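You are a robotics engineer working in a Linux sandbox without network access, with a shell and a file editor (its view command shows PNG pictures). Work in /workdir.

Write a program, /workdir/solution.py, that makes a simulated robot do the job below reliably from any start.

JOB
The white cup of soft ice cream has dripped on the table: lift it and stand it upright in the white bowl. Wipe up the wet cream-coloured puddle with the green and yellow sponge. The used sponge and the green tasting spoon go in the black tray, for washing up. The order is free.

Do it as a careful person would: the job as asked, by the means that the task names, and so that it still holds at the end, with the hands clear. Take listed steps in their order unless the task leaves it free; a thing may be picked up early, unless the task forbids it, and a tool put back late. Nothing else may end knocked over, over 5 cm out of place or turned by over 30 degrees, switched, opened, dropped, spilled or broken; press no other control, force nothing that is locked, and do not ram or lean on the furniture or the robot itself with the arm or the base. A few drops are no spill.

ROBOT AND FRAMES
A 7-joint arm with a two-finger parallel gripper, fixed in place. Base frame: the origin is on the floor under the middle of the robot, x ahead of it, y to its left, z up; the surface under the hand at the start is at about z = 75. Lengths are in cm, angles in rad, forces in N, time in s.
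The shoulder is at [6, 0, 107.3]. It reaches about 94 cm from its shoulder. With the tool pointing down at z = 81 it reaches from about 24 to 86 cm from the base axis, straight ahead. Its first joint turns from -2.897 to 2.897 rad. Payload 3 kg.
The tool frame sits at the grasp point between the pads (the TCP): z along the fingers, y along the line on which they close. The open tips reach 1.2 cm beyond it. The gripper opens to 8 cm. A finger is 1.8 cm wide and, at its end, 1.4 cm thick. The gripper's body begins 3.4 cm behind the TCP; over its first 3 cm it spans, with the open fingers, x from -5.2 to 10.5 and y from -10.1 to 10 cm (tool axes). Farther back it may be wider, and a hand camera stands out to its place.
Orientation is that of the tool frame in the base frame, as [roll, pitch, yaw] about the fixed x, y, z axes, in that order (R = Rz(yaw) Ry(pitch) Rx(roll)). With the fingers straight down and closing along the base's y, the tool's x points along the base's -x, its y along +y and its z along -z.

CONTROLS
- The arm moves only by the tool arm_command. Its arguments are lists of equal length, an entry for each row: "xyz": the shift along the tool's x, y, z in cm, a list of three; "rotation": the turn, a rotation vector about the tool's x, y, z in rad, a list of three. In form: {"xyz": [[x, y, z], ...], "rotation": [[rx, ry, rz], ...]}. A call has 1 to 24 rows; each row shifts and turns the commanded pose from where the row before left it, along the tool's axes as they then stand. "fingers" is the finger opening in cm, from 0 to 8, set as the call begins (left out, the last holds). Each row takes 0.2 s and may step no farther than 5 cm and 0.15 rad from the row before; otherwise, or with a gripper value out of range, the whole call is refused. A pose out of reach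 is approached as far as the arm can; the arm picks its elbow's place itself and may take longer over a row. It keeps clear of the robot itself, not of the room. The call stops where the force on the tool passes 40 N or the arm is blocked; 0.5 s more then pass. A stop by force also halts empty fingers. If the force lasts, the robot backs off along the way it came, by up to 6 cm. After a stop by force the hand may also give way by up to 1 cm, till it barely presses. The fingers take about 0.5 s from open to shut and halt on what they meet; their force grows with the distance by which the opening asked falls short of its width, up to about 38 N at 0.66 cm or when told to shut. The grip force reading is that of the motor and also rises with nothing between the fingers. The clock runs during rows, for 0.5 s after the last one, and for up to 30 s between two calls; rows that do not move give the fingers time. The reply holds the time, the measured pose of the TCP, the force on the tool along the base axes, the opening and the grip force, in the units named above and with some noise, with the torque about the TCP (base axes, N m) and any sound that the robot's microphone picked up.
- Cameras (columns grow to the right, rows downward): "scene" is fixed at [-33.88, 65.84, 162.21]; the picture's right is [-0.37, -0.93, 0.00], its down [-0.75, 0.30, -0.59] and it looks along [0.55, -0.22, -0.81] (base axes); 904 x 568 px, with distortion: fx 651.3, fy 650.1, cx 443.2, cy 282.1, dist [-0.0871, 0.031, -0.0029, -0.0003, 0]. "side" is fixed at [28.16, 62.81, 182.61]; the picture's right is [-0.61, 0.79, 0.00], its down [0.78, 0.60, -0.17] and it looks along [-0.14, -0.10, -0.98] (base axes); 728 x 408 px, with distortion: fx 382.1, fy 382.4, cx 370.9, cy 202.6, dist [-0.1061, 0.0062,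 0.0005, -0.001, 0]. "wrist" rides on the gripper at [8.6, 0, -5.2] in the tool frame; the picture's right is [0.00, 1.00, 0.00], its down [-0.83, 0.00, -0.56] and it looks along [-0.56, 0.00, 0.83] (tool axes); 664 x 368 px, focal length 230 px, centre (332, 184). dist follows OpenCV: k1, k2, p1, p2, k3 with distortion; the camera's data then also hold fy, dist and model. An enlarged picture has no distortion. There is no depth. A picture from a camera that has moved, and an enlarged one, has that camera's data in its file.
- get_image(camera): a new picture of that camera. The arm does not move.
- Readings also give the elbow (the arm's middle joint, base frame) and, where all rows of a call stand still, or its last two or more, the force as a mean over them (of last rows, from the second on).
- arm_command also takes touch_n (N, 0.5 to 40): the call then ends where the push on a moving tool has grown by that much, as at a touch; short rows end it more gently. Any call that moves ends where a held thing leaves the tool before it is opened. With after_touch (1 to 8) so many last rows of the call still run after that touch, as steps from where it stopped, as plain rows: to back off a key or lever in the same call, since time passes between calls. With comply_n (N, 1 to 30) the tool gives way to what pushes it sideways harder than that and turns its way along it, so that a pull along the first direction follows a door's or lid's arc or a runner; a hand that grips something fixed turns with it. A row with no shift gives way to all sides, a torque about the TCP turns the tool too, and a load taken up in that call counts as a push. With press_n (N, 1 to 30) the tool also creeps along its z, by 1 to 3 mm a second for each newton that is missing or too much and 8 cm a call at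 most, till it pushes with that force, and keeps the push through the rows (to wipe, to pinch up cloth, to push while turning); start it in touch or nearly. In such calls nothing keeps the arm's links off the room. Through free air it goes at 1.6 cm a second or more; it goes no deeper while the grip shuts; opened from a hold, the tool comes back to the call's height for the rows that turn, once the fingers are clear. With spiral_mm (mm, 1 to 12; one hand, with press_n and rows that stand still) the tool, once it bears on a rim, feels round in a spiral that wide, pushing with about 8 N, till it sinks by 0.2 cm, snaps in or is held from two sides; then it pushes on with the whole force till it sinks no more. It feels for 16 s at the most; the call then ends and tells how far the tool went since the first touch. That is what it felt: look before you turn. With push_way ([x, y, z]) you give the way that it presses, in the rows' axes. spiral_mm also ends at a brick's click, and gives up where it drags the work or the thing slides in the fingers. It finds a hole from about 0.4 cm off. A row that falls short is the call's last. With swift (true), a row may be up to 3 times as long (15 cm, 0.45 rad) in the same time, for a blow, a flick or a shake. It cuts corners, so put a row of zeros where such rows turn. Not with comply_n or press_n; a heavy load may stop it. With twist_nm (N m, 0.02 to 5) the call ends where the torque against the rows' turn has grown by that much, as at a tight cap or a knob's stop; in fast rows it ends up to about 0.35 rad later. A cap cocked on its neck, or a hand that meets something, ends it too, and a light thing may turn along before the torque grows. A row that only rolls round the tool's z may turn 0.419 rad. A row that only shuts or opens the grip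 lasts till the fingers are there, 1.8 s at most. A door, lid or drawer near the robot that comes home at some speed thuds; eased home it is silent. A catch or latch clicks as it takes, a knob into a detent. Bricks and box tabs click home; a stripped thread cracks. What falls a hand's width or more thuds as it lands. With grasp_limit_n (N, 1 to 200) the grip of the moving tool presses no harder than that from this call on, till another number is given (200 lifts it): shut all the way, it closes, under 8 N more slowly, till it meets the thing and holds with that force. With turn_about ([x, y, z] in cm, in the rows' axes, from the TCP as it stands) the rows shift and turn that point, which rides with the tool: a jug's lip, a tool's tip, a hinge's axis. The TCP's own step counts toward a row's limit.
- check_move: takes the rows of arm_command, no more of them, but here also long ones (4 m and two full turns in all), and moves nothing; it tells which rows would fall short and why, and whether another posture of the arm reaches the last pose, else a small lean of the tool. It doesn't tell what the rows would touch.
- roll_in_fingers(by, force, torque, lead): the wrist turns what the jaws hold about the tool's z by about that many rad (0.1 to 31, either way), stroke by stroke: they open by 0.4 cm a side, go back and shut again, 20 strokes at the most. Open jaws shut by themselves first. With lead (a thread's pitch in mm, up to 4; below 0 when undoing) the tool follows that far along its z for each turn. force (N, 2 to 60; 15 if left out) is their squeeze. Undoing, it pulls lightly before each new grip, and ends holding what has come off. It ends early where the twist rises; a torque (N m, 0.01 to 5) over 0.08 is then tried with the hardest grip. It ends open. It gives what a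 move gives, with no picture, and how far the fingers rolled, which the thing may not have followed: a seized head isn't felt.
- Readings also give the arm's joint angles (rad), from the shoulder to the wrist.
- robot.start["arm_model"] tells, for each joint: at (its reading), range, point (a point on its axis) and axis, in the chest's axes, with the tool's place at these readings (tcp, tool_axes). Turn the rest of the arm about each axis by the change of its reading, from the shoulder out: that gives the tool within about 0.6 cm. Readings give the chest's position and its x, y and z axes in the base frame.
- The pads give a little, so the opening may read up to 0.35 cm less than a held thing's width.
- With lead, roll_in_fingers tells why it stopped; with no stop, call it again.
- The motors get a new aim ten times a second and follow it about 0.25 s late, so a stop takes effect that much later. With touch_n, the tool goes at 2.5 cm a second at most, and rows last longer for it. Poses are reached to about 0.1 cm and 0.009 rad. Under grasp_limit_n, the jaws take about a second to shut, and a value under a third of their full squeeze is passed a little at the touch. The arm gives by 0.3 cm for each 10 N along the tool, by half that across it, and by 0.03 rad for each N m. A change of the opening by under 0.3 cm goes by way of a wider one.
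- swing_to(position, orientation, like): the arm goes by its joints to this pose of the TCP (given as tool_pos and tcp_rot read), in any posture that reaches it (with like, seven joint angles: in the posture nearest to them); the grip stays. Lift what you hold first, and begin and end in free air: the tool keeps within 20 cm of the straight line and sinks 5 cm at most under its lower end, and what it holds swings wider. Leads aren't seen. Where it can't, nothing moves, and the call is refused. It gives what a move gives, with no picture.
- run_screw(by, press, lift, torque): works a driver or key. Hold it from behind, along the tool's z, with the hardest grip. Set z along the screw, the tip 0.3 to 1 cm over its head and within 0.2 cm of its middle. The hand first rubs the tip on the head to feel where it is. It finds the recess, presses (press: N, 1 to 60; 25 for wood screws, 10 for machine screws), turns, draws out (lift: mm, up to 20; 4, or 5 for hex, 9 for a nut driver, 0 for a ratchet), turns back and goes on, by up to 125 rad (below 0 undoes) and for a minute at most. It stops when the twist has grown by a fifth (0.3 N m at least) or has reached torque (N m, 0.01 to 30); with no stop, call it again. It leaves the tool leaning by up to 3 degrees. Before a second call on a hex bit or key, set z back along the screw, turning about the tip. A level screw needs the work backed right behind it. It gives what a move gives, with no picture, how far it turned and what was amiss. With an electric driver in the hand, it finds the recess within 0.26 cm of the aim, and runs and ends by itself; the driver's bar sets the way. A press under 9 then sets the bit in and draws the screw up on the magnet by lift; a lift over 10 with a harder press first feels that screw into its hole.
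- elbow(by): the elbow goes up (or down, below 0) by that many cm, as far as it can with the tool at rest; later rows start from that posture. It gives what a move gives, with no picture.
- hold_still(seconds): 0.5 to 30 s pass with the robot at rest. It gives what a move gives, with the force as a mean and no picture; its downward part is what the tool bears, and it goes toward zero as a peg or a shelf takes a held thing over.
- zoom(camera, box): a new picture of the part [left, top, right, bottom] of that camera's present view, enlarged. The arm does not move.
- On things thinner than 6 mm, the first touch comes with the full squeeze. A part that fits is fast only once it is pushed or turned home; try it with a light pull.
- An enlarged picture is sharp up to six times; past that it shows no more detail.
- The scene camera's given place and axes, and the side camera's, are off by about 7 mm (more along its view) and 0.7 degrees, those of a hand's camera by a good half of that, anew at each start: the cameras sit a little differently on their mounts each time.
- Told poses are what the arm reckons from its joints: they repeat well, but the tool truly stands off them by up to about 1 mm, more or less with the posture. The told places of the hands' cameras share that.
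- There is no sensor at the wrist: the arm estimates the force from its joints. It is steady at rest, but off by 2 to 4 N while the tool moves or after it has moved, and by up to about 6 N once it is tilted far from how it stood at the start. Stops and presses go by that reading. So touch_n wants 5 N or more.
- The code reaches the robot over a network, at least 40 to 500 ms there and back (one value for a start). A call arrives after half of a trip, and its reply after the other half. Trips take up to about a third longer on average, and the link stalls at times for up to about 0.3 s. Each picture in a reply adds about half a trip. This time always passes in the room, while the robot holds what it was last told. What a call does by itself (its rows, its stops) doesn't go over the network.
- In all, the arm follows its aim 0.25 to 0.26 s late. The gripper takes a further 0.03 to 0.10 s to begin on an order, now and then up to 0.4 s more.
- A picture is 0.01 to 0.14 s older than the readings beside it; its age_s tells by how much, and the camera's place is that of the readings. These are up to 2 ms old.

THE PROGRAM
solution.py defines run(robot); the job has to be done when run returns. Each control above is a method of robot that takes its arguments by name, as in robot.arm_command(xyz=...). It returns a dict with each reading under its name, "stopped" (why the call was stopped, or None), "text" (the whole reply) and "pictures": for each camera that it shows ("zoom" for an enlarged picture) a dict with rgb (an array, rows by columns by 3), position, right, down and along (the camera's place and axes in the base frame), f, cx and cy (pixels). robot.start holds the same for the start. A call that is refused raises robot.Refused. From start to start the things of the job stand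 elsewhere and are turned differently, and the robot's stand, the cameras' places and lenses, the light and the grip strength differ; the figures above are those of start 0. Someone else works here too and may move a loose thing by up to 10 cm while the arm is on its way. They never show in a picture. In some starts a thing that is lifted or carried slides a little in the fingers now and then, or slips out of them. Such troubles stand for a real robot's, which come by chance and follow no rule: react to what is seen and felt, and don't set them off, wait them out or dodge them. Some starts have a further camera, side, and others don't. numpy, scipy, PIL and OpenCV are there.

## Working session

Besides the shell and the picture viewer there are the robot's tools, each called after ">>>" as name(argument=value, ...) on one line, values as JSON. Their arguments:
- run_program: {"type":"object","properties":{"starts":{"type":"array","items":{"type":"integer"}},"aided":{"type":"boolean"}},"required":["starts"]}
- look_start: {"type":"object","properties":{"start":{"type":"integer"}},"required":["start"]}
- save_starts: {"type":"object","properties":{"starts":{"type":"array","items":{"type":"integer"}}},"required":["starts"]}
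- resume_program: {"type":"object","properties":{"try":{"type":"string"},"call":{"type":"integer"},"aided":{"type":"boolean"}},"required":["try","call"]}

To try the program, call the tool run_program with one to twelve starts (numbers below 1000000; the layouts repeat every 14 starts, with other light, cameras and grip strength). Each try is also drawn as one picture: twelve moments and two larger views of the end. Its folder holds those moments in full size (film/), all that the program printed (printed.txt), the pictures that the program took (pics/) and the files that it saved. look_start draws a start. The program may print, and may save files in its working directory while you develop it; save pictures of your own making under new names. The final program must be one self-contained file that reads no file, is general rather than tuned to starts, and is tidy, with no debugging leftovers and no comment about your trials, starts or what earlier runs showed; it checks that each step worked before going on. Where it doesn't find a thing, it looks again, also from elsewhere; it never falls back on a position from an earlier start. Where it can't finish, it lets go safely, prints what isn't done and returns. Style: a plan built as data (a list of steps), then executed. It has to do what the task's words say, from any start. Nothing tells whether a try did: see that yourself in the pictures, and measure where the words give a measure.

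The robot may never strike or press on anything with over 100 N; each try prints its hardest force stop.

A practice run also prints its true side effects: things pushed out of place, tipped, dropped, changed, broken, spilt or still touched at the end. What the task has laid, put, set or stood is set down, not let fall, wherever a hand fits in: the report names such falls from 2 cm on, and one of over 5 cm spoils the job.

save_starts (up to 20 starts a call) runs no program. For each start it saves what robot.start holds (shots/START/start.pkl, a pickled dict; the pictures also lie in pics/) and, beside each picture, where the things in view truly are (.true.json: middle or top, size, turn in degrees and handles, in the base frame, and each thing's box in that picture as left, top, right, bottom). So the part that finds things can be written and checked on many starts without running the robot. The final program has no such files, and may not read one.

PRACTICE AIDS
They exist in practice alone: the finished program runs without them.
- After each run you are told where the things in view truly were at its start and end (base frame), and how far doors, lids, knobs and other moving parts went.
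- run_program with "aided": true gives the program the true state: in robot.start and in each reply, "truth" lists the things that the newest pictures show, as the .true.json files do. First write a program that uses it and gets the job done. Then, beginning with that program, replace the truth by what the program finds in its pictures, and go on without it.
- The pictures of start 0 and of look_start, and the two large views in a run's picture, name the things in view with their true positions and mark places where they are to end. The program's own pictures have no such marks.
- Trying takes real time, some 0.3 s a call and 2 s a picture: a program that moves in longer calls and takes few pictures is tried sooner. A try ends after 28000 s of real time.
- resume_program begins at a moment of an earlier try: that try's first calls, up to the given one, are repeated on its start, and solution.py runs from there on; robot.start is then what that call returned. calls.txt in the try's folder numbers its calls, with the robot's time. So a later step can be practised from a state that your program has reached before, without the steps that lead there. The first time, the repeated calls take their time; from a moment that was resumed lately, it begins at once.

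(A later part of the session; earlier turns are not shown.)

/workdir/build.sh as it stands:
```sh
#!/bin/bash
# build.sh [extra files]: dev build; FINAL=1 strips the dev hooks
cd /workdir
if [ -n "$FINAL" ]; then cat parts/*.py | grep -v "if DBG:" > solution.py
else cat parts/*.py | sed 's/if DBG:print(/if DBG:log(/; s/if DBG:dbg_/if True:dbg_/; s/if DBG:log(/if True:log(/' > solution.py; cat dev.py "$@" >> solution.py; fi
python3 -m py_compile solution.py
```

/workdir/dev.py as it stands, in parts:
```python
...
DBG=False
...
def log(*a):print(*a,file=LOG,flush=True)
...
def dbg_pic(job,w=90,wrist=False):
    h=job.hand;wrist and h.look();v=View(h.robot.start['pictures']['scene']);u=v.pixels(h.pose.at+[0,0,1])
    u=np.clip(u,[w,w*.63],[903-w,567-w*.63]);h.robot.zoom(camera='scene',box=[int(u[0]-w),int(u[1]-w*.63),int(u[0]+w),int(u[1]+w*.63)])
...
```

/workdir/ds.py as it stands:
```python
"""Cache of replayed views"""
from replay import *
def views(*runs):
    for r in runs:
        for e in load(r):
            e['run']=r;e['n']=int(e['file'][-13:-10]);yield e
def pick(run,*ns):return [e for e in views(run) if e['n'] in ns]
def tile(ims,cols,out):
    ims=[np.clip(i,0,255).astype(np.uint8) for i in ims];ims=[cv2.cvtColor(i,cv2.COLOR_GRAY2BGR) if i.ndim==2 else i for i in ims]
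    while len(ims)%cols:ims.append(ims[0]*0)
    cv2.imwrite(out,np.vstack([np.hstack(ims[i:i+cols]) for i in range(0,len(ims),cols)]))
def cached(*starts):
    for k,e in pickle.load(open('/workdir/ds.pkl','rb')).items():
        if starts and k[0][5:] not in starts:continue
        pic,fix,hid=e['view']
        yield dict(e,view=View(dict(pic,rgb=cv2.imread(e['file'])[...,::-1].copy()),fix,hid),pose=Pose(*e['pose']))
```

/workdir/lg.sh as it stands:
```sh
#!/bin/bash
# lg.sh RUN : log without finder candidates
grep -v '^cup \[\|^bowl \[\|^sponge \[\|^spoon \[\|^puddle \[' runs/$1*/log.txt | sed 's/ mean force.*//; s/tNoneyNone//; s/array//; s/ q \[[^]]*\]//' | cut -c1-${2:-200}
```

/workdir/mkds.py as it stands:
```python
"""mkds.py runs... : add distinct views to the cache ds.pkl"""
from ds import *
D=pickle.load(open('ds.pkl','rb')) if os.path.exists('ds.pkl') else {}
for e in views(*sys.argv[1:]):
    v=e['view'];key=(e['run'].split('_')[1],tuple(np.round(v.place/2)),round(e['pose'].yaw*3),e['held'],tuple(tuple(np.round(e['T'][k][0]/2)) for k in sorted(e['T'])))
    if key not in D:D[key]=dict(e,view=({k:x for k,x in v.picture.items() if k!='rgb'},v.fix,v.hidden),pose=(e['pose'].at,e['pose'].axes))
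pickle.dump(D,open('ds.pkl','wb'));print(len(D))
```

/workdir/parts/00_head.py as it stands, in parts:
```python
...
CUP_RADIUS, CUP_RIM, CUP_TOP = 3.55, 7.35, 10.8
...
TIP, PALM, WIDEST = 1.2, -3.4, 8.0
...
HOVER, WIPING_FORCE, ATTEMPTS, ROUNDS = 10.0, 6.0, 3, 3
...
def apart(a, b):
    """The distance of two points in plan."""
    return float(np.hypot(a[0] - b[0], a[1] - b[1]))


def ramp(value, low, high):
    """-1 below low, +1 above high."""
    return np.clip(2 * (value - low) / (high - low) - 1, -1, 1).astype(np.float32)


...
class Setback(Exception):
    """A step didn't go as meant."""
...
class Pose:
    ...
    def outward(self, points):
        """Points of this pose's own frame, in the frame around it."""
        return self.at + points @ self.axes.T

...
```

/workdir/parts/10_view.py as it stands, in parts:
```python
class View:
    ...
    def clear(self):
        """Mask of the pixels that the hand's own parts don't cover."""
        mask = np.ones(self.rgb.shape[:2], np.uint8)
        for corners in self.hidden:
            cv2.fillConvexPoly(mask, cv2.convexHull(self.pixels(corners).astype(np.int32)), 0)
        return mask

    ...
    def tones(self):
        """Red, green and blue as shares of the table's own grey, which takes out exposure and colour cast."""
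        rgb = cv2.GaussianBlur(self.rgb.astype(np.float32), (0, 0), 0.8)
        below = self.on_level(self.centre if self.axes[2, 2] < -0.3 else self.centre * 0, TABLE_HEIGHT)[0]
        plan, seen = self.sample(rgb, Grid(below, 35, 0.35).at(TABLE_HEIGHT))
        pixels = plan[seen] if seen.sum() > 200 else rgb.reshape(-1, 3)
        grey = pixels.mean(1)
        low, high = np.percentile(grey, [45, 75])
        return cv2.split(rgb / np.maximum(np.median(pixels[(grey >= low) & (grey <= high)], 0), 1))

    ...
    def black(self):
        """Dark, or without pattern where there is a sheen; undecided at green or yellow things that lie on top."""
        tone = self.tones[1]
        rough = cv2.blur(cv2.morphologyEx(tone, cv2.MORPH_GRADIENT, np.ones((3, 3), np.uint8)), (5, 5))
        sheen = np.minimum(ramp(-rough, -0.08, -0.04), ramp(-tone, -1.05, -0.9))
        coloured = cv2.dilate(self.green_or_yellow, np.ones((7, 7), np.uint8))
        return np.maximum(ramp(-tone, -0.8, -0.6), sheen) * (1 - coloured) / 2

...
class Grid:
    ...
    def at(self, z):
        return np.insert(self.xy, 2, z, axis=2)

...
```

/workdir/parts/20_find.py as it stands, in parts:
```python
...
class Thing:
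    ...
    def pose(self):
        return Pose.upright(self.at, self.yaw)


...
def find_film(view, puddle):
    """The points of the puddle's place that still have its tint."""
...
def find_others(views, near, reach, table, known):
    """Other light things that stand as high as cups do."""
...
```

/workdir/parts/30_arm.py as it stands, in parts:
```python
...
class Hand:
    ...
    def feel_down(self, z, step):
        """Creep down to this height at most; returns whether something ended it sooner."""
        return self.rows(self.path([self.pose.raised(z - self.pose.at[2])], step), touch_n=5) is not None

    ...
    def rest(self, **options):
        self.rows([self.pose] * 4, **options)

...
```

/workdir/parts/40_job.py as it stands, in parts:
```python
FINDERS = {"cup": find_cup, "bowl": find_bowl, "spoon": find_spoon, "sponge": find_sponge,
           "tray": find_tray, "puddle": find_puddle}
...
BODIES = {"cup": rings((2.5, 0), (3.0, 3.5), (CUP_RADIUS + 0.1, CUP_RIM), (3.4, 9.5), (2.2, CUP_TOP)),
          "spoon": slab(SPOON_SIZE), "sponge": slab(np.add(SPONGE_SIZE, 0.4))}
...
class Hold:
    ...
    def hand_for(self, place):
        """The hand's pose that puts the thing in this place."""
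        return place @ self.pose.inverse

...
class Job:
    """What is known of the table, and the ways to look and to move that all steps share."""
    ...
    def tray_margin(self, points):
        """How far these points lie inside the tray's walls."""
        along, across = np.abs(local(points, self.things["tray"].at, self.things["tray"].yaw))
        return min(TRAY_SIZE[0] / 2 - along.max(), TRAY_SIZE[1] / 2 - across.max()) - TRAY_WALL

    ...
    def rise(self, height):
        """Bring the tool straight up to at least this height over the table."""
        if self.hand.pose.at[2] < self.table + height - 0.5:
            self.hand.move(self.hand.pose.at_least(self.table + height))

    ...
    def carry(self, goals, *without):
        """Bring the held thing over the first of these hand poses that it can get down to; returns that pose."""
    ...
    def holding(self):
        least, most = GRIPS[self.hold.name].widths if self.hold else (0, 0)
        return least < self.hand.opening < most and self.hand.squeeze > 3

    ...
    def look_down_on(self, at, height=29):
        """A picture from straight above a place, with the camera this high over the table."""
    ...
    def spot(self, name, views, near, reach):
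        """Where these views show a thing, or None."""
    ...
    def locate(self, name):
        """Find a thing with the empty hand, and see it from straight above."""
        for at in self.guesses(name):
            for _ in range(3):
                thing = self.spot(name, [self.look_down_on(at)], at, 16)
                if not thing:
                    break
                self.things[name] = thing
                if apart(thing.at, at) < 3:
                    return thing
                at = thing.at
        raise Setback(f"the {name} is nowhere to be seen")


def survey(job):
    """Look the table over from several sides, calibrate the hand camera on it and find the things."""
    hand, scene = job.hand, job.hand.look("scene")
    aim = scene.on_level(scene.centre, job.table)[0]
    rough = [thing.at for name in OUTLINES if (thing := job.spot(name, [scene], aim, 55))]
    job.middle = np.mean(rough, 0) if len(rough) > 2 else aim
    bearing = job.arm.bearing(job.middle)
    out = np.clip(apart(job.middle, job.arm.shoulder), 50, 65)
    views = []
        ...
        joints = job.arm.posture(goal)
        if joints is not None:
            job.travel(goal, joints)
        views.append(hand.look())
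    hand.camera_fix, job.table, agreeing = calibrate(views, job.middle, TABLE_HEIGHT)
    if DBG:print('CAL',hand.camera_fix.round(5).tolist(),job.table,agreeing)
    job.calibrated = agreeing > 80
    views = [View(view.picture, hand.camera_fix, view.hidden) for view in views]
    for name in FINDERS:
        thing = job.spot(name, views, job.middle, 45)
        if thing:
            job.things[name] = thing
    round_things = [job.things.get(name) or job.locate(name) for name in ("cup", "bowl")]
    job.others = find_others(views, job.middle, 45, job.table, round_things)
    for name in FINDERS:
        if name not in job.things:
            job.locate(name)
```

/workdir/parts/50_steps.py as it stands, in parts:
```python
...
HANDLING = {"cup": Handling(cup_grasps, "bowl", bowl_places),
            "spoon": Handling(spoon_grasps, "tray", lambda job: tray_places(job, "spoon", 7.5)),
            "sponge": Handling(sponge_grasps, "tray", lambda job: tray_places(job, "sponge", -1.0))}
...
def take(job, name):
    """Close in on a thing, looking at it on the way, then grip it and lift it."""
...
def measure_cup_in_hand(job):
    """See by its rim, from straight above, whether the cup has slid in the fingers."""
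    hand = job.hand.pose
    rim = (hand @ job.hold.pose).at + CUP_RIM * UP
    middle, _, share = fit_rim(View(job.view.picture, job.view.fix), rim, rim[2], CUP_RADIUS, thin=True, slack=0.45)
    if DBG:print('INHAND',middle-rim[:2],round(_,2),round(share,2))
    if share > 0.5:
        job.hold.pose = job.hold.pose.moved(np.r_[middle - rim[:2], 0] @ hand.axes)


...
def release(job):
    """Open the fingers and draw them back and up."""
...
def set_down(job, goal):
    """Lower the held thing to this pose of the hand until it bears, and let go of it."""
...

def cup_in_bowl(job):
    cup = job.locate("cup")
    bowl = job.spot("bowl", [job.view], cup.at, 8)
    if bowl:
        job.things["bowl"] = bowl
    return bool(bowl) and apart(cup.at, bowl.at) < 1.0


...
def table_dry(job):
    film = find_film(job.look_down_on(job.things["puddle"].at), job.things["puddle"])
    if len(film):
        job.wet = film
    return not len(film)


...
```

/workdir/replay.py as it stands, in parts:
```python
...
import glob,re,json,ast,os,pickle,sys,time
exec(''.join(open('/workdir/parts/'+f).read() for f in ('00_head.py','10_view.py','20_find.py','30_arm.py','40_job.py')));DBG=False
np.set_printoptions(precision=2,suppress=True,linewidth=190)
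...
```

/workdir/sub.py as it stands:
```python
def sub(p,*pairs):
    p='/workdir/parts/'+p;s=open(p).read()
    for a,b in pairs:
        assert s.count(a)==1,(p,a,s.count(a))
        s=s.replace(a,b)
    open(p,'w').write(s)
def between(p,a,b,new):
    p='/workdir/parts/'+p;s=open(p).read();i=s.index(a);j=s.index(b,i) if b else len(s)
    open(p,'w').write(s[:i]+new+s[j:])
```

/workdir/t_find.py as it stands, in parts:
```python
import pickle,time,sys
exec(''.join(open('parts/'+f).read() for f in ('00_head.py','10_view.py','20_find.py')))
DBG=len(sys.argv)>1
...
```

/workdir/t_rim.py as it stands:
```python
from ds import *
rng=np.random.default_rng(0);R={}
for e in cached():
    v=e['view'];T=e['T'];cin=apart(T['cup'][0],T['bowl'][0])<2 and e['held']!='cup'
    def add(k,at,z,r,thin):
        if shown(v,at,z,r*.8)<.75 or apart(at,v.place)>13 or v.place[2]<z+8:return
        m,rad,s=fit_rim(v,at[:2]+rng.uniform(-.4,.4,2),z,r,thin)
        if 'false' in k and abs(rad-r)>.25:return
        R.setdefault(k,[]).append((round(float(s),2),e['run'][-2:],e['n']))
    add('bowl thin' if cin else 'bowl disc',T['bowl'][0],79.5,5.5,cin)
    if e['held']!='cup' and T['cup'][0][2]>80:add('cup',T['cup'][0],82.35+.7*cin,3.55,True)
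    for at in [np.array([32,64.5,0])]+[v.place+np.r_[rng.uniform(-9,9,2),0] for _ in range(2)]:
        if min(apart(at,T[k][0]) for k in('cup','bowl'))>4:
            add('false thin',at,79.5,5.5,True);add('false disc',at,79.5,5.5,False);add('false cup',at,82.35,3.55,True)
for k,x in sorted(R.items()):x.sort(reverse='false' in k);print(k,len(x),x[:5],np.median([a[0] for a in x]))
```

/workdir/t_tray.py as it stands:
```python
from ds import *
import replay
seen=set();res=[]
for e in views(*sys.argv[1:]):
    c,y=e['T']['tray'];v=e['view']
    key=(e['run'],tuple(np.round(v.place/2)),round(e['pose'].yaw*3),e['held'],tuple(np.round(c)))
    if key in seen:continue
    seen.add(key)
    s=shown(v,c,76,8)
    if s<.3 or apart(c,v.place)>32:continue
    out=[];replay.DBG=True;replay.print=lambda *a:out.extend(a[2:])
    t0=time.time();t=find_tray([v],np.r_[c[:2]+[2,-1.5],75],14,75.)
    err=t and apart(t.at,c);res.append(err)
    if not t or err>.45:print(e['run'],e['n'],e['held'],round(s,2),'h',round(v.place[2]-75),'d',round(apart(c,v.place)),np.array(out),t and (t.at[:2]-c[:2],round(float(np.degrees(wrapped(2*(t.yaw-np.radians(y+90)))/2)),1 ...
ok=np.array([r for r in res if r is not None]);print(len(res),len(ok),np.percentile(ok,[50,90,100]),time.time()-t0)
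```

```bash
cd /workdir; python3 t_find.py
```

```text
2 survey cup -0.11 +0.08 y-14 r3.57 | bowl -0.17 +0.11 r5.60 | spoon -0.14 +0.13 y-2 | sponge -0.21 +0.15 y-0 | tray -0.32 +0.06 y0 | puddle [34.7 64.5] r4.6 1.6
2 close  cup -0.09 +0.02 y-169 r3.55 | bowl -0.16 +0.16 r5.59 | spoon -0.10 +0.10 y0 | sponge -0.27 +0.09 y-0 | tray -0.26 -0.02 y0 | puddle [34.7 63.7] r4.4
2 scene  cup +0.67 +1.10 y-124 r3.53 | bowl +0.96 +0.85 r5.50 | spoon +0.70 +1.43 y-3 | sponge +0.82 +0.76 y-0 | tray +0.88 +0.96 y-1 | puddle [39.5 40.4] r5.2
3 survey cup -0.03 -0.20 y19 r3.56 | bowl -0.14 -0.21 r5.55 | spoon -0.15 -0.26 y-1 | sponge +0.00 -0.20 y-1 | tray -0.22 -0.26 y-1 | puddle [29.8 63.8] r4.4 1.4
3 close  cup -0.08 -0.16 y-171 r3.54 | bowl -0.07 -0.16 r5.53 | spoon NONE | sponge -0.05 -0.25 y-1 | tray -0.02 -0.32 y0 | puddle [29.8 63.7] r4.4
3 scene  cup +0.08 -1.04 y-131 r3.57 | bowl +0.27 -1.07 r5.52 | spoon +0.16 -0.68 y-3 | sponge +0.60 -0.80 y-1 | tray +0.56 -0.14 y-1 | puddle [30.4 63.4] r4.5
4 survey cup +0.10 +0.09 y-149 r3.63 | bowl -0.01 +0.13 r5.57 | spoon -0.09 +0.07 y0 | sponge -0.03 +0.05 y1 | tray -0.04 +0.18 y0 | puddle [29.8 64.3] r4.4 1.6
4 close  cup -0.03 +0.09 y-169 r3.52 | bowl +0.01 +0.14 r5.51 | spoon NONE | sponge -0.04 +0.08 y1 | tray -0.02 -0.02 y0 | puddle [29.8 64. ] r4.4
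4 scene  cup +0.13 +0.84 y16 r3.59 | bowl -0.37 +1.47 r5.62 | spoon +0.14 +1.13 y1 | sponge -0.38 +0.72 y1 | tray -0.04 +1.38 y2 | puddle [29.8 65.4] r4.5
7 survey cup -0.01 +0.03 y-84 r3.56 | bowl -0.01 +0.04 r5.55 | spoon +0.00 +0.07 y1 | sponge +0.06 -0.01 y-0 | tray -0.04 -0.04 y0 | puddle [29.8 64.1] r4.4 1.9
7 close  cup -0.02 -0.04 y-169 r3.53 | bowl +0.03 +0.03 r5.52 | spoon NONE | sponge -0.01 +0.02 y1 | tray -0.02 -0.02 y0 | puddle [29.9 63.9] r4.4
7 scene  cup +0.51 +0.09 y-19 r3.60 | bowl +0.13 +0.23 r5.61 | spoon +0.59 +0.00 y0 | sponge -0.11 +0.06 y0 | tray +0.14 -0.46 y0 | puddle [30.2 64.4] r4.6
11 survey cup -0.11 +0.02 y-4 r3.58 | bowl -0.06 +0.06 r5.57 | spoon -0.11 -0.04 y1 | sponge -0.10 +0.10 y-1 | tray -0.22 +0.10 y0 | puddle [24.8 64.2] r4.6 1.8
11 close  cup -0.07 -0.00 y-169 r3.53 | bowl -0.10 +0.07 r5.53 | spoon -0.05 +0.04 y-0 | sponge -0.10 -0.00 y1 | tray -0.14 -0.02 y0 | puddle [24.8 64.2] r4.6
11 scene  cup +1.11 -0.20 y-139 r3.58 | bowl +0.92 -0.44 r5.50 | spoon +1.17 -0.21 y2 | sponge +0.91 -0.68 y0 | tray +1.16 -0.44 y0 | puddle [26.  63.8] r4.5
13 survey cup -0.09 +0.19 y-168 r3.55 | bowl +0.02 +0.21 r5.58 | spoon -0.01 +0.01 y1 | sponge -0.11 +0.12 y1 | tray -0.14 +0.06 y0 | puddle [34.8 64.3] r4.4 1.9
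13 close  cup -0.09 +0.15 y-168 r3.57 | bowl -0.12 +0.20 r5.55 | spoon -0.11 +0.13 y-0 | sponge -0.11 +0.14 y1 | tray -0.14 +0.16 y-1 | puddle [17.6 54.1] r4.9
13 scene  cup +0.47 -3.32 y-58 r3.60 | bowl +0.71 -2.80 r5.62 | spoon +1.04 -4.24 y-0 | sponge +0.23 -3.14 y-1 | tray +0.46 -4.86 y-1 | puddle [35.7 60.9] r4.5
14 survey cup +0.14 -0.02 y-122 r3.57 | bowl +0.21 +0.14 r5.58 | spoon +0.22 -0.02 y-1 | sponge +0.19 +0.12 y1 | tray +0.06 +1.28 y0 | puddle [30.1 64.1] r4.4 1.9
14 close  cup +0.17 +0.05 y-167 r3.55 | bowl +0.15 +0.06 r5.55 | spoon +0.10 +0.07 y-0 | sponge +0.15 +0.02 y-1 | tray +0.16 +0.16 y0 | puddle [30.1 63.8] r4.4
14 scene  cup -0.54 -0.15 y138 r3.62 | bowl -0.37 +0.10 r5.57 | spoon -0.54 -0.16 y-2 | sponge -0.60 +0.03 y1 | tray -0.54 +0.38 y-2 | puddle [36.2 48.5] r4.8
15 survey cup -0.04 +0.02 y-38 r3.55 | bowl -0.08 +0.09 r5.55 | spoon NONE | sponge -0.06 +0.17 y1 | tray -0.12 +0.08 y0 | puddle [29.8 64.2] r4.4 1.9
15 close  cup -0.10 +0.08 y-168 r3.55 | bowl -0.12 +0.06 r5.53 | spoon NONE | sponge -0.14 +0.01 y0 | tray -0.02 -0.02 y0 | puddle [29.8 64. ] r4.4
15 scene  cup -0.06 +0.80 y167 r3.52 | bowl -0.24 +0.46 r5.48 | spoon -0.21 +0.77 y-1 | sponge -0.07 +0.46 y1 | tray +0.06 +0.74 y0 | puddle [34.  43.9] r5.0
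```

```bash
cd /workdir; cat > ed.py <<'E'
from sub import *
between('40_job.py','''    round_things = [''',None,'''    for name in FINDERS:
        with suppress(Setback):
            job.known(name)
    light_things = [job.things[name] for name in ("cup", "bowl", "puddle") if name in job.things]
    job.others = find_others(views, job.middle, 45, job.table, light_things)
    if DBG:print('OTHERS',[o.at[:2] for o in job.others])


''')
sub('40_job.py',('''        raise Setback(f"the {name} is nowhere to be seen")
''','''        raise Setback(f"the {name} is nowhere to be seen")

    def known(self, name):
        return self.things.get(name) or self.locate(name)
'''))
sub('50_steps.py',('''    hand = job.hand
    if not job.hold:
        take(job, name)
    if job.wet is None:
        job.wet = job.things["puddle"].points
    job.look_down_on(job.things["puddle"].at)
''','''    hand, puddle = job.hand, job.known("puddle")
    if not job.hold:
        job.known("tray")
        take(job, name)
    if job.wet is None:
        job.wet = puddle.points
    job.look_down_on(puddle.at)
'''),
('''    film = find_film(job.look_down_on(job.things["puddle"].at), job.things["puddle"])
''','''    puddle = job.known("puddle")
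    film = find_film(job.look_down_on(puddle.at), puddle)
'''))
between('50_steps.py','def cup_in_bowl',None,'''def cup_in_bowl(job, name):
    cup = job.locate(name)
    bowl = job.spot("bowl", [job.view], cup.at, 8)
    if bowl:
        job.things["bowl"] = bowl
    return bool(bowl) and apart(cup.at, bowl.at) < 1.0


def in_tray(job, name):
    if job.hold:
        return False
    job.locate("tray")
    thing = job.spot(name, [job.view], job.things["tray"].at, 16) or job.locate(name)
    job.things[name] = thing
    return job.tray_margin(thing.pose.outward(BODIES[name])) > -0.5


def table_dry(job, _):
    puddle = job.known("puddle")
    film = find_film(job.look_down_on(puddle.at), puddle)
    if len(film):
        job.wet = film
    return not len(film)


@dataclass(frozen=True)
class Step:
    """A piece of the job: the thing it needs in the hand, how it is done and how to see that it holds."""
    words: str
    thing: str
    do: Callable
    holds: Callable


PLAN = [
    Step("look the table over", None, survey, lambda job, _: job.calibrated),
    Step("stand the cup in the bowl", "cup", put_away, cup_in_bowl),
    Step("put the spoon in the tray", "spoon", put_away, in_tray),
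    Step("wipe up the puddle", "sponge", wipe, table_dry),
    Step("put the sponge in the tray", "sponge", put_away, in_tray)]


def let_go(job):
    """Empty the hand safely: what it still holds goes back where it stood, or else straight down."""
    hand = job.hand
    hand.rest()
    if job.holding():
        try:
            return set_down(job, job.carry([job.hold.hand_for(job.hold.origin)], HANDLING[job.hold.name].target))
        except Setback:
            if job.holding():
                hand.feel_down(job.table + TIP, 0.15)
    if job.hold:
        job.things[job.hold.name].at[:2] = (hand.pose @ job.hold.pose).at[:2]
    if hand.pose.at[2] < job.table + CUP_TOP + 3 or hand.opening < WIDEST - 0.5:
        release(job)


def attempt(job, step, action):
    """Do or check a step. After a setback the hand is left empty and clear."""
    try:
        if job.hold and job.hold.name != step.thing:
            let_go(job)
        return action(job, step.thing)
    except Setback as setback:
        print(f"Setback in '{step.words}': {setback}")
        if DBG:log('SETBACK',setback)
        if DBG:dbg_pic(job)
        with suppress(Setback):
            let_go(job)
        return False


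def run(robot):
    """Work through the plan, and go over it again until a whole round finds nothing left to do."""
    job, holds = Job(robot), {}
    for _ in range(ROUNDS):
        settled = True
        for step in PLAN:
            if DBG:log('=====',step.words,holds.get(step))
            holds[step] = step in holds and attempt(job, step, step.holds)
            for _ in range(ATTEMPTS):
                if not holds[step]:
                    settled = False
                    attempt(job, step, step.do)
                    holds[step] = attempt(job, step, step.holds)
        if settled:
            break
    with suppress(Setback):
        if job.hold:
            let_go(job)
        job.rise(25)
    undone = [step.words for step in PLAN if not holds[step]]
    print("Not done: " + "; ".join(undone) if undone else "The job is done.")


''')
sub('40_job.py',('def survey(job):','def survey(job, _):'))
E
python3 ed.py; ./build.sh; ./lg.sh 011_start3 200 | grep -B14 -A2 SETBACK
```

```text
184.6 [25.31, 69.01, 77.35] F [3.3, -5.9, 6.5] o 2.75 14.2 {'press_n': 6.0}  sponge[25.6, 68.8, 76.6][75.6, 75.7, 77.8, 77.9]
185.9 [25.06, 69.11, 80.03] F [-0.3, 0.2, -1.8] o 2.71 11.6   sponge[25.2, 69.1, 78.8][77.3, 79.8, 77.7, 78.1]
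187.2 [25.1, 69.05, 82.25] F [-0.1, 0.5, -1.6] o 2.71 12.3   sponge[25.2, 69.1, 80.9][79.5, 81.9, 79.8, 80.2]
190.1 [33.56, 66.53, 93.85] F [-0.1, -1.0, -0.8] o 2.71 12.6   sponge[33.7, 66.5, 92.5][93.6, 91.1, 91.5, 91.7]
film 1.0 [0.25 0.99 1.33]
===== put the sponge in the tray False
191.8 [33.69, 66.56, 93.93] F [-0.9, -0.4, -1.4] o 2.71 12.2   sponge[33.9, 66.5, 92.6][93.6, 91.2, 91.6, 91.8]
197.5 [8.73, 42.26, 86.15] F [0.3, 0.5, -0.3] o 2.71 12.3   sponge[8.8, 42.2, 84.8][83.3, 83.7, 84.1, 83.3]
198.8 [6.65, 40.18, 85.47] F [0.8, -0.6, -2.5] o 2.71 11.8   sponge[6.7, 40.2, 84.1][84.1, 83.0, 83.4, 82.6]
tray [ 6.84 41.31] 0.57 1.22 0.43 -0.01
FOUND tray 1 None 
201.8 [6.68, 40.24, 93.49] F [0.1, -1.1, -1.7] o 2.71 12.2   sponge[6.8, 40.2, 92.1][92.1, 91.0, 91.5, 90.6]
tray [ 6.86 41.27] 0.43 1.17 0.48 0.1
FOUND tray 1 None 
SETBACK the tray isn't where it was
205.4 [6.7, 40.25, 93.47] F [0.0, -0.8, -1.7] o 2.71 12.1  
211.1 [6.62, 40.26, 89.87] F [1.5, -0.2, -1.3] o 2.71 12.6 {'touch_n': 5}  sponge[6.7, 40.2, 88.5][88.5, 87.4, 87.8, 87.0]
```

```bash
cd /workdir; cat > t_a.py <<'E'
from ds import *
E=[e for e in views('011_start3') if 198<e['t']<202]+[e for e in views('011_start3') if e['held']=='spoon']
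ims=[]
for e in E[:4]:
    v=e['view'];t=v.tones[1];rough = cv2.blur(cv2.morphologyEx(t, cv2.MORPH_GRADIENT, np.ones((3, 3), np.uint8)), (5, 5))
    ims+=[cv2.resize(x,(500,277),interpolation=cv2.INTER_AREA) for x in (v.rgb[...,::-1],(128+127*v.black)*v.clear,rough*2000)]
    print(e['n'],t[80:120:8,250:400:30],rough[80:120:8,250:400:30])
tile(ims,3,'v/a.png')
E
python3 t_a.py
```

```text
125 [[0.61 0.62 0.62 0.61 0.73]
 [0.62 0.62 0.65 0.63 0.75]
 [0.63 0.64 0.66 0.69 0.77]
 [0.61 0.61 0.67 0.68 0.81]
 [0.58 0.63 0.69 0.73 0.82]] [[0.03 0.04 0.03 0.04 0.05]
 [0.03 0.04 0.04 0.04 0.04]
 [0.04 0.04 0.04 0.04 0.05]
 [0.03 0.04 0.03 0.04 0.03]
 [0.03 0.03 0.03 0.03 0.03]]
70 [[0.28 0.42 0.47 0.47 0.44]
 [0.28 0.43 0.48 0.47 0.46]
 [0.29 0.46 0.48 0.47 0.45]
 [0.32 0.47 0.5  0.48 0.46]
 [0.37 0.46 0.52 0.47 0.5 ]] [[0.03 0.03 0.02 0.02 0.02]
 [0.02 0.03 0.02 0.02 0.02]
 [0.03 0.02 0.03 0.03 0.03]
 [0.06 0.03 0.02 0.02 0.03]
 [0.12 0.03 0.02 0.02 0.03]]
```

View /workdir/v/a.png

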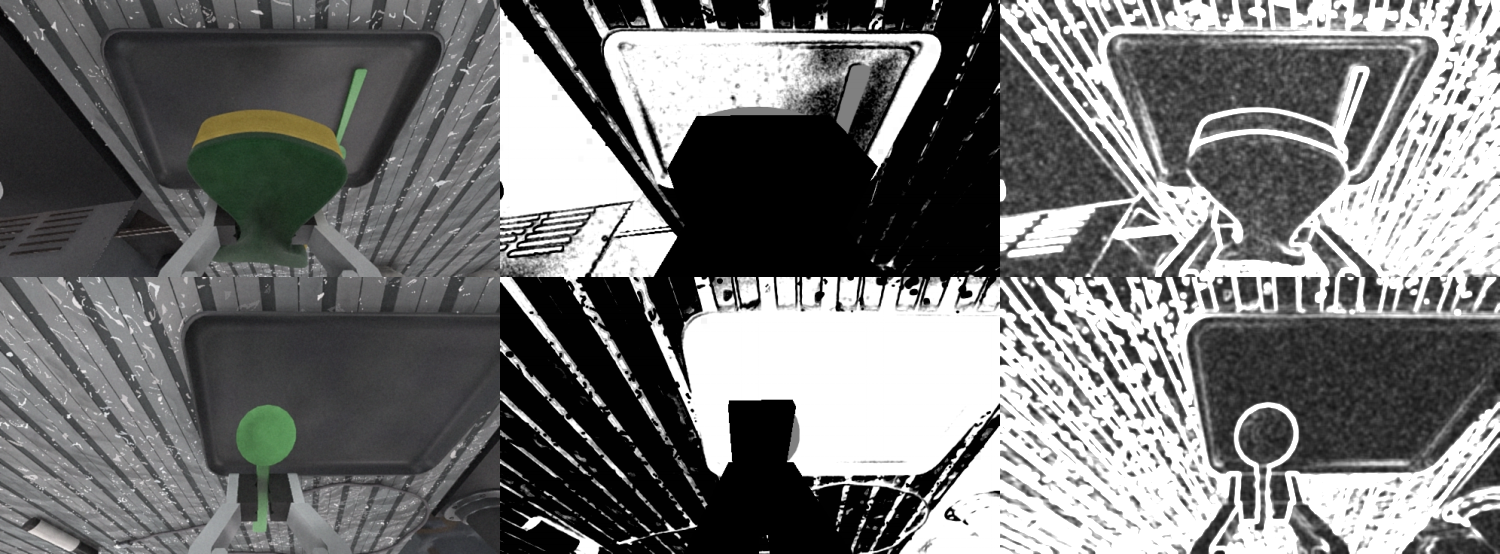

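```bash
cd /workdir; cat > ed.py <<'E'
from sub import *
sub('10_view.py',('''        pixels = plan[seen] if seen.sum() > 200 else rgb.reshape(-1, 3)
''','''        green = plan[..., 1]
        striped = seen & (cv2.morphologyEx(green, cv2.MORPH_GRADIENT, np.ones((7, 7), np.uint8)) > 0.25 * green)
        pixels = plan[striped] if striped.sum() > 200 else rgb.reshape(-1, 3)
'''),('ramp(-rough, -0.08, -0.04), ramp(-tone, -1.05, -0.9)','ramp(-rough, -0.1, -0.06), ramp(-tone, -1.1, -0.95)'))
E
python3 ed.py; sed -i 's/for e in views(\*sys.argv\[1:\]):/for e in cached(*sys.argv[1:]):/; s/err>.45/err>1.1/' t_tray.py; (python3 t_tray.py > /tmp/tray.txt &) ; for n in cup bowl sponge spoon; do python3 t_any.py $n | cut -c1-170 | awk '$4>=0.95 || NF<8'; done; sleep 45; cat /tmp/tray.txt; python3 t_find.py | grep -v close | cut -c1-170
```

```text
62 61 [0.17 0.26 0.3 ]
011_start1 138 None 0.98 h 29 d 20 cupin [37.8 83. ] ['[37.9 87. ] False [39.11 87.39] 5.68 0.28 0.4', '[37.9 87. ] True [38.09 87.22] 5.65 0.17 0.4'] None
009_start0 227 None 1.0 h 29 d 16 cupin [31.1 80. ] ['[31.2 83.7] False [30.18 82.74] 5.24 0.3 0.6', '[31.2 83.7] True [30.31 83.64] 5.22 0.24 0.6'] None
009_start8 52 None 1.0 h 41 d 15 cupin [37.1 75.4] ['[37.8 78.2] False [37.12 78.3 ] 5.67 0.38 0.63', '[37.8 78.2] True [37.06 78.26] 5.51 0.17 0.63'] None
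009_start8 120 None 1.0 h 28 d 16 cupin [37.1 75.4] ['[41.4 74.6] False [41.64 74.84] 5.81 0.43 0.6', '[41.4 74.6] True [41.09 75.54] 5.51 0.26 0.6'] None
009_start8 264 None 1.0 h 28 d 13 cupin [37.1 75.4] ['[38.4 77.3] False [37.82 77.97] 5.29 0.33 0.57', '[38.4 77.3] True [39.46 76.64] 5.21 0.21 0.57'] None
39 32 [0.21 0.27 0.39]
011_start3 150 None 0.96 h 8 d 9 cupin [ 6.6 40.5] ['[ 7.03 40.1 ] 8.77 6.61 0.83'] [ 0.43 -0.4 ]
52 51 [0.22 0.32 0.71]
011_start1 12 None 1.0 h 30 d 18  [47.  50.2] ['[47.37 50.  ] 11.04 [1.68 1.44] 1.86'] None
009_start8 186 None 1.0 h 11 d 13 cupin [25.8 42.1] ['[26.53 40.88] 9.42 [2.86 1.3 ] 2.86'] None
98 83 [0.18 0.34 0.67]
011_start2 127 None 0.37 h 29 d 23 [0.75 0.2  0.31 0.3 ] (array([0.04, 1.16]), 1.0)
011_start2 141 sponge 0.31 h 24 d 23 [0.59 0.21 0.56 0.18] None
011_start2 298 sponge 0.31 h 24 d 28 [0.5  0.18 0.7  0.24] None
011_start3 52 None 0.41 h 29 d 20 [0.29 0.67 0.47 0.45] (array([ 1.12, -0.34]), -2.0)
011_start3 54 None 0.69 h 16 d 27 [0.35 0.94 0.77 0.74] (array([ 1.84, -0.4 ]), 1.0)
011_start3 57 None 0.51 h 10 d 27 [0.24 0.39 0.72 0.45] None
011_start3 150 None 0.8 h 8 d 9 [0.35 0.17 0.33 0.18] None
009_start0 20 None 0.41 h 30 d 23 [0.2  0.63 0.48 0.48] (array([0.76, 0.86]), -3.0)
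009_start8 91 None 0.51 h 16 d 30 [0.5  0.24 0.56 0.53] (array([1.36, 1.16]), 0.0)
80 76 [0.3  1.02 1.88] 0.4843297004699707
2 survey cup -0.11 +0.08 y-14 r3.57 | bowl -0.17 +0.11 r5.60 | spoon -0.14 +0.13 y-2 | sponge -0.21 +0.15 y-0 | tray -0.32 +0.06 y0 | puddle [34.7 64.5] r4.6 2.0
2 scene  cup +0.67 +1.10 y-124 r3.53 | bowl +0.96 +0.85 r5.50 | spoon +0.69 +1.43 y-3 | sponge +0.82 +0.76 y-0 | tray +0.88 +0.96 y-1 | puddle [39.4 40.4] r5.2
3 survey cup -0.03 -0.20 y19 r3.56 | bowl -0.14 -0.21 r5.55 | spoon -0.15 -0.26 y-1 | sponge +0.00 -0.20 y-1 | tray -0.22 -0.26 y-1 | puddle [29.8 63.8] r4.4 1.9
3 scene  cup +0.08 -1.04 y-131 r3.57 | bowl +0.27 -1.07 r5.52 | spoon +0.16 -0.68 y-3 | sponge +0.70 -0.80 y-1 | tray +0.56 -0.14 y-1 | puddle [30.3 63.4] r4.5
4 survey cup +0.10 +0.09 y-149 r3.63 | bowl -0.01 +0.13 r5.57 | spoon -0.09 +0.07 y0 | sponge -0.03 +0.05 y1 | tray -0.04 +0.18 y0 | puddle [29.8 64.2] r4.4 1.7
4 scene  cup +0.13 +0.84 y16 r3.59 | bowl -0.37 +1.47 r5.62 | spoon +0.14 +1.13 y1 | sponge -0.38 +0.72 y1 | tray -0.04 +1.38 y2 | puddle [29.8 65.4] r4.5
7 survey cup -0.01 +0.03 y-84 r3.56 | bowl -0.01 +0.04 r5.55 | spoon +0.00 +0.07 y1 | sponge +0.06 -0.01 y-0 | tray -0.04 -0.04 y0 | puddle [29.8 64.1] r4.4 1.9
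7 scene  cup +0.51 +0.09 y-19 r3.60 | bowl +0.10 +0.24 r5.63 | spoon +0.59 +0.00 y0 | sponge -0.10 +0.07 y0 | tray +0.08 -0.46 y0 | puddle [30.2 64.4] r4.6
11 survey cup -0.11 +0.02 y-4 r3.58 | bowl -0.06 +0.06 r5.57 | spoon -0.11 -0.04 y1 | sponge -0.10 +0.10 y-1 | tray -0.22 +0.10 y0 | puddle [24.8 64.2] r4.6 1.7
11 scene  cup +1.11 -0.20 y-139 r3.58 | bowl +0.92 -0.44 r5.50 | spoon +1.17 -0.21 y2 | sponge +0.91 -0.68 y0 | tray +1.16 -0.44 y0 | puddle [26.  63.8] r4.5
13 survey cup -0.09 +0.19 y-168 r3.55 | bowl +0.02 +0.21 r5.58 | spoon -0.01 +0.01 y1 | sponge -0.11 +0.12 y1 | tray -0.14 +0.06 y0 | puddle [34.8 64.3] r4.4 2.0
13 scene  cup +0.46 -3.32 y-58 r3.60 | bowl +0.71 -2.79 r5.62 | spoon +1.04 -4.24 y-0 | sponge +0.23 -3.14 y-1 | tray +0.46 -4.86 y-1 | puddle [35.7 60.9] r4.5
14 survey cup +0.14 -0.02 y-122 r3.57 | bowl +0.21 +0.14 r5.58 | spoon +0.22 -0.02 y-1 | sponge +0.19 +0.12 y1 | tray +0.06 +1.28 y0 | puddle [30.1 64.1] r4.4 1.8
14 scene  cup -0.54 -0.15 y138 r3.62 | bowl -0.37 +0.10 r5.57 | spoon -0.54 -0.16 y-2 | sponge -0.60 +0.03 y1 | tray NONE | puddle [36.3 48.5] r4.8
15 survey cup -0.04 +0.02 y-38 r3.55 | bowl -0.08 +0.09 r5.55 | spoon NONE | sponge -0.06 +0.17 y1 | tray -0.12 +0.08 y0 | puddle [29.8 64.2] r4.4 1.9
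15 scene  cup -0.06 +0.80 y167 r3.52 | bowl -0.24 +0.46 r5.48 | spoon -0.21 +0.77 y-1 | sponge -0.07 +0.46 y1 | tray +0.06 +0.74 y0 | puddle [34.  43.9] r5.0
```

```bash
cd /workdir; ./build.sh
```

```text
(no output)
```

>>> run_program(starts=[2,4,5,6,7,9,10,11,12,13], aided=true)

```text
start 2: the program ran to its end; ended at 239 s after 144 calls; force stops 0; side effects: none; picture: runs/012_start2/film.png
truly, at the start (base frame, cm): small white ice cream cup middle [30.3, 45.5, 80.4], turned 89.0 degrees; sundae bowl middle [45.2, 80.6, 77.3], turned 133.0 degrees; tasting spoon middle [42.4, 33.3, 75.2], turned 43.0 degrees; serving tray middle [13.2, 53.5, 75.8], turned -12.0 degrees; sponge middle [21.3, 75.1, 76.6]; reset key middle [59.2, -7.7, 114.8], slid to -0.0 (shut 0.0, open 0.2); firm key middle [61.5, -7.7, 114.8], slid to -0.0 (shut 0.0, open 0.2); upper right head knob middle [69.3, -3.9, 103.8], turned to 0.0 degrees (shut 0.0, open 180.0); vanilla lever middle [74.5, 1.5, 111.0], turned to -0.0 degrees (shut 0.0, open 40.0); lower right head knob middle [69.3, -3.9, 94.7], turned to 0.0 degrees (shut 0.0, open 180.0); twist lever middle [80.7, 1.5, 111.0], turned to -0.0 degrees (shut 0.0, open 40.0); chocolate lever middle [87.0, 1.5, 111.0], turned to -0.0 degrees (shut 0.0, open 40.0)
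truly, at the end (base frame, cm): small white ice cream cup middle [45.2, 80.7, 81.1], turned 119.0 degrees; sundae bowl middle [45.2, 80.6, 77.3], turned 133.0 degrees; tasting spoon middle [14.5, 60.8, 75.6], turned -12.0 degrees; serving tray middle [13.2, 53.4, 75.8], turned -12.0 degrees; sponge middle [12.9, 52.6, 77.0]; grey data lead middle [-14.5, 47.1, 75.2]; data lead plug middle [-11.4, 77.2, 75.3], turned 105.0 degrees; marker pen middle [-7.0, 85.0, 75.9], turned -175.0 degrees
truly, parts that move: reset key slides from 0 (shut) to 2 (open) mm: -0 at the start, -0 to -0 on the way, -0 at the end; firm key slides from 0 (shut) to 2 (open) mm: -0 at the start, -0 to -0 on the way, -0 at the end; upper right head knob turns from 0 (shut) to 180 (open) degrees: 0 at the start, 0 to 0 on the way, 0 at the end; vanilla lever turns from 0 (shut) to 40 (open) degrees: -0 at the start, -0 to -0 on the way, -0 at the end; lower right head knob turns from 0 (shut) to 180 (open) degrees: 0 at the start, 0 to 0 on the way, 0 at the end; twist lever turns from 0 (shut) to 40 (open) degrees: -0 at the start, -0 to -0 on the way, -0 at the end; chocolate lever turns from 0 (shut) to 40 (open) degrees: -0 at the start, -0 to -0 on the way, -0 at the end
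Setback in 'stand the cup in the bowl': the cup has been moved
Setback in 'stand the cup in the bowl': stopped in row 8: the held thing left the tool; the commanded pose is now the measured one
The job is done.

start 4: the program ran to its end; ended at 212 s after 115 calls; force stops 0; side effects: none; picture: runs/012_start4/film.png
truly, at the start (base frame, cm): small white ice cream cup middle [33.7, 49.0, 80.4], turned 79.0 degrees; sundae bowl middle [32.3, 81.7, 77.3], turned -28.0 degrees; tasting spoon middle [43.7, 51.7, 75.2], turned -54.0 degrees; serving tray middle [8.6, 53.2, 75.8], turned -91.0 degrees; sponge middle [10.5, 76.4, 76.6]; grey data lead middle [-19.5, 47.1, 75.2]
truly, at the end (base frame, cm): small white ice cream cup middle [32.4, 81.7, 81.1], turned 111.0 degrees; sundae bowl middle [32.3, 81.7, 77.3], turned -28.0 degrees; tasting spoon middle [16.2, 52.8, 75.6], turned -91.0 degrees; serving tray middle [8.8, 53.2, 75.8], turned -91.0 degrees; sponge middle [7.8, 53.2, 77.0]; grey data lead middle [-19.5, 47.1, 75.2]; data lead plug middle [-16.4, 77.2, 75.3], turned 105.0 degrees
The job is done.

start 5: the program ran to its end; ended at 207 s after 116 calls; force stops 0; side effects: none; picture: runs/012_start5/film.png
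truly, at the start (base frame, cm): small white ice cream cup middle [43.0, 61.9, 80.4], turned -121.0 degrees; sundae bowl middle [36.8, 82.8, 77.3], turned -143.0 degrees; tasting spoon middle [47.5, 50.1, 75.2], turned -44.0 degrees; serving tray middle [6.8, 53.3, 75.8], turned 6.0 degrees; sponge middle [10.3, 76.0, 76.6]; grey data lead middle [-19.5, 47.1, 75.2]
truly, at the end (base frame, cm): small white ice cream cup middle [36.7, 82.9, 81.1], turned -100.0 degrees; sundae bowl middle [36.8, 82.8, 77.3], turned -143.0 degrees; tasting spoon middle [6.2, 60.9, 75.6], turned 6.0 degrees; serving tray middle [6.8, 53.6, 75.8], turned 6.0 degrees; sponge middle [6.9, 52.7, 77.0]; grey data lead middle [-19.5, 47.1, 75.2]; data lead plug middle [-16.4, 77.2, 75.3], turned 105.0 degrees; marker pen middle [-12.0, 85.0, 75.9], turned -175.0 degrees
The job is done.

start 6: the program ran to its end; ended at 225 s after 139 calls; force stops 0; side effects: none; picture: runs/012_start6/film.png
truly, at the start (base frame, cm): small white ice cream cup middle [47.2, 62.5, 80.4], turned 35.0 degrees; sundae bowl middle [38.3, 82.9, 77.3], turned -55.0 degrees; tasting spoon middle [48.0, 50.1, 75.2], turned -117.0 degrees; serving tray middle [15.7, 50.3, 75.8], turned -122.0 degrees; sponge middle [5.9, 80.2, 76.6]; grey data lead middle [-14.5, 52.1, 75.2]
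truly, at the end (base frame, cm): small white ice cream cup middle [38.4, 83.0, 81.1], turned 111.0 degrees; sundae bowl middle [38.3, 82.9, 77.3], turned -55.0 degrees; tasting spoon middle [9.6, 54.1, 75.6], turned -121.0 degrees; serving tray middle [16.0, 50.2, 75.8], turned -122.0 degrees; sponge middle [17.0, 49.6, 77.0]; grey data lead middle [-14.5, 52.1, 75.2]
Setback in 'stand the cup in the bowl': stopped in row 9: the held thing left the tool; the commanded pose is now the measured one
The job is done.

start 7: the program ran to its end; ended at 235 s after 116 calls; force stops 0; side effects: none; picture: runs/012_start7/film.png
truly, at the start (base frame, cm): small white ice cream cup middle [47.5, 58.1, 80.4], turned -91.0 degrees; sundae bowl middle [30.8, 76.9, 77.3], turned 8.0 degrees; tasting spoon middle [46.1, 46.0, 75.2], turned -123.0 degrees; serving tray middle [10.4, 39.5, 75.8], turned 179.0 degrees; sponge middle [6.2, 75.5, 76.6]; grey data lead middle [-19.5, 47.1, 75.2]
truly, at the end (base frame, cm): small white ice cream cup middle [31.3, 76.8, 81.1], turned -69.0 degrees; sundae bowl middle [30.8, 76.9, 77.3], turned 8.0 degrees; tasting spoon middle [10.6, 47.3, 75.6], turned 178.0 degrees; serving tray middle [10.4, 39.8, 75.8], turned 179.0 degrees; sponge middle [10.4, 39.0, 77.0]; grey data lead middle [-19.5, 47.1, 75.2]
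The job is done.

start 9: the program ran to its end; ended at 222 s after 117 calls; force stops 0; side effects: none; picture: runs/012_start9/film.png
truly, at the start (base frame, cm): small white ice cream cup middle [42.7, 64.4, 80.4], turned 175.0 degrees; sundae bowl middle [22.6, 78.1, 77.3], turned 95.0 degrees; tasting spoon middle [42.8, 48.3, 75.2], turned -35.0 degrees; serving tray middle [11.7, 35.1, 75.8], turned 55.0 degrees; sponge middle [6.2, 82.0, 76.6]
truly, at the end (base frame, cm): small white ice cream cup middle [22.7, 78.1, 81.1], turned -157.0 degrees; sundae bowl middle [22.6, 78.1, 77.3], turned 95.0 degrees; tasting spoon middle [5.6, 39.5, 75.6], turned -125.0 degrees; serving tray middle [11.5, 35.3, 75.8], turned 55.0 degrees; sponge middle [12.5, 34.8, 77.0]; grey data lead middle [-19.5, 47.1, 75.2]
The job is done.

start 10: the program ran to its end; ended at 245 s after 138 calls; force stops 0; side effects: none; picture: runs/012_start10/film.png
truly, at the start (base frame, cm): small white ice cream cup middle [29.3, 47.0, 80.4], turned 106.0 degrees; sundae bowl middle [47.0, 59.5, 77.3], turned 7.0 degrees; tasting spoon middle [29.0, 36.9, 75.2], turned -38.0 degrees; serving tray middle [12.0, 51.9, 75.8], turned -170.0 degrees; sponge middle [5.5, 76.5, 76.6]
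truly, at the end (base frame, cm): small white ice cream cup middle [47.0, 59.5, 81.1], turned 111.0 degrees; sundae bowl middle [47.0, 59.5, 77.3], turned 7.0 degrees; tasting spoon middle [10.7, 59.3, 75.6], turned 9.0 degrees; serving tray middle [12.0, 51.9, 75.8], turned -170.0 degrees; sponge middle [12.1, 51.0, 77.0]; grey data lead middle [-19.5, 47.1, 75.2]; data lead plug middle [-16.4, 77.2, 75.3], turned 105.0 degrees
Setback in 'stand the cup in the bowl': stopped in row 8: the held thing left the tool; the commanded pose is now the measured one
The job is done.

start 11: the program ran to its end; ended at 232 s after 132 calls; force stops 1, the hardest at 40 N; side effects: none; picture: runs/012_start11/film.png
truly, at the start (base frame, cm): small white ice cream cup middle [31.3, 47.4, 80.4], turned 84.0 degrees; sundae bowl middle [33.9, 80.0, 77.3], turned -27.0 degrees; tasting spoon middle [43.7, 52.3, 75.2], turned -80.0 degrees; serving tray middle [7.4, 54.9, 75.8], turned 171.0 degrees; sponge middle [5.4, 77.5, 76.6]
truly, at the end (base frame, cm): small white ice cream cup middle [33.7, 80.0, 81.1], turned 113.0 degrees; sundae bowl middle [33.9, 80.0, 77.3], turned -27.0 degrees; tasting spoon middle [8.7, 62.7, 75.6], turned -9.0 degrees; serving tray middle [7.5, 55.2, 75.8], turned 171.0 degrees; sponge middle [7.0, 54.5, 77.0]; grey data lead middle [-24.5, 47.1, 75.2]; data lead plug middle [-21.5, 77.2, 75.3], turned 105.0 degrees
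Setback in 'stand the cup in the bowl': stopped in row 2: the force on the tool passed its limit at 40 N (the readings are from after the stop); the commanded pose is now the measured one
The job is done.

start 12: the program ran to its end; ended at 236 s after 116 calls; force stops 0; side effects: none; picture: runs/012_start12/film.png
truly, at the start (base frame, cm): small white ice cream cup middle [43.7, 49.4, 80.4], turned -60.0 degrees; sundae bowl middle [48.7, 64.9, 77.3], turned -3.0 degrees; tasting spoon middle [30.0, 51.4, 75.2], turned 165.0 degrees; serving tray middle [6.9, 47.6, 75.8], turned -175.0 degrees; sponge middle [13.3, 78.3, 76.6]
truly, at the end (base frame, cm): small white ice cream cup middle [48.9, 65.1, 81.1], turned -86.0 degrees; sundae bowl middle [48.7, 64.9, 77.3], turned -3.0 degrees; tasting spoon middle [6.5, 55.3, 75.6], turned -175.0 degrees; serving tray middle [6.9, 47.8, 75.8], turned -175.0 degrees; sponge middle [7.1, 47.1, 77.0]; grey data lead middle [-19.5, 47.1, 75.2]
The job is done.

start 13: the program ran to its end; ended at 229 s after 116 calls; force stops 0; side effects: none; picture: runs/012_start13/film.png
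truly, at the start (base frame, cm): small white ice cream cup middle [20.8, 56.5, 80.4], turned -32.0 degrees; sundae bowl middle [50.9, 72.2, 77.3], turned 172.0 degrees; tasting spoon middle [44.7, 36.7, 75.2], turned -67.0 degrees; serving tray middle [13.2, 42.1, 75.8], turned -90.0 degrees; sponge middle [13.8, 68.6, 76.6]; grey data lead middle [-14.5, 47.1, 75.2]
truly, at the end (base frame, cm): small white ice cream cup middle [51.0, 72.2, 81.1], turned -79.0 degrees; sundae bowl middle [50.9, 72.2, 77.3], turned 172.0 degrees; tasting spoon middle [20.6, 42.0, 75.6], turned -90.0 degrees; serving tray middle [13.2, 42.1, 75.8], turned -90.0 degrees; sponge middle [12.3, 42.3, 77.0]; grey data lead middle [-14.5, 47.1, 75.2]
The job is done.
```

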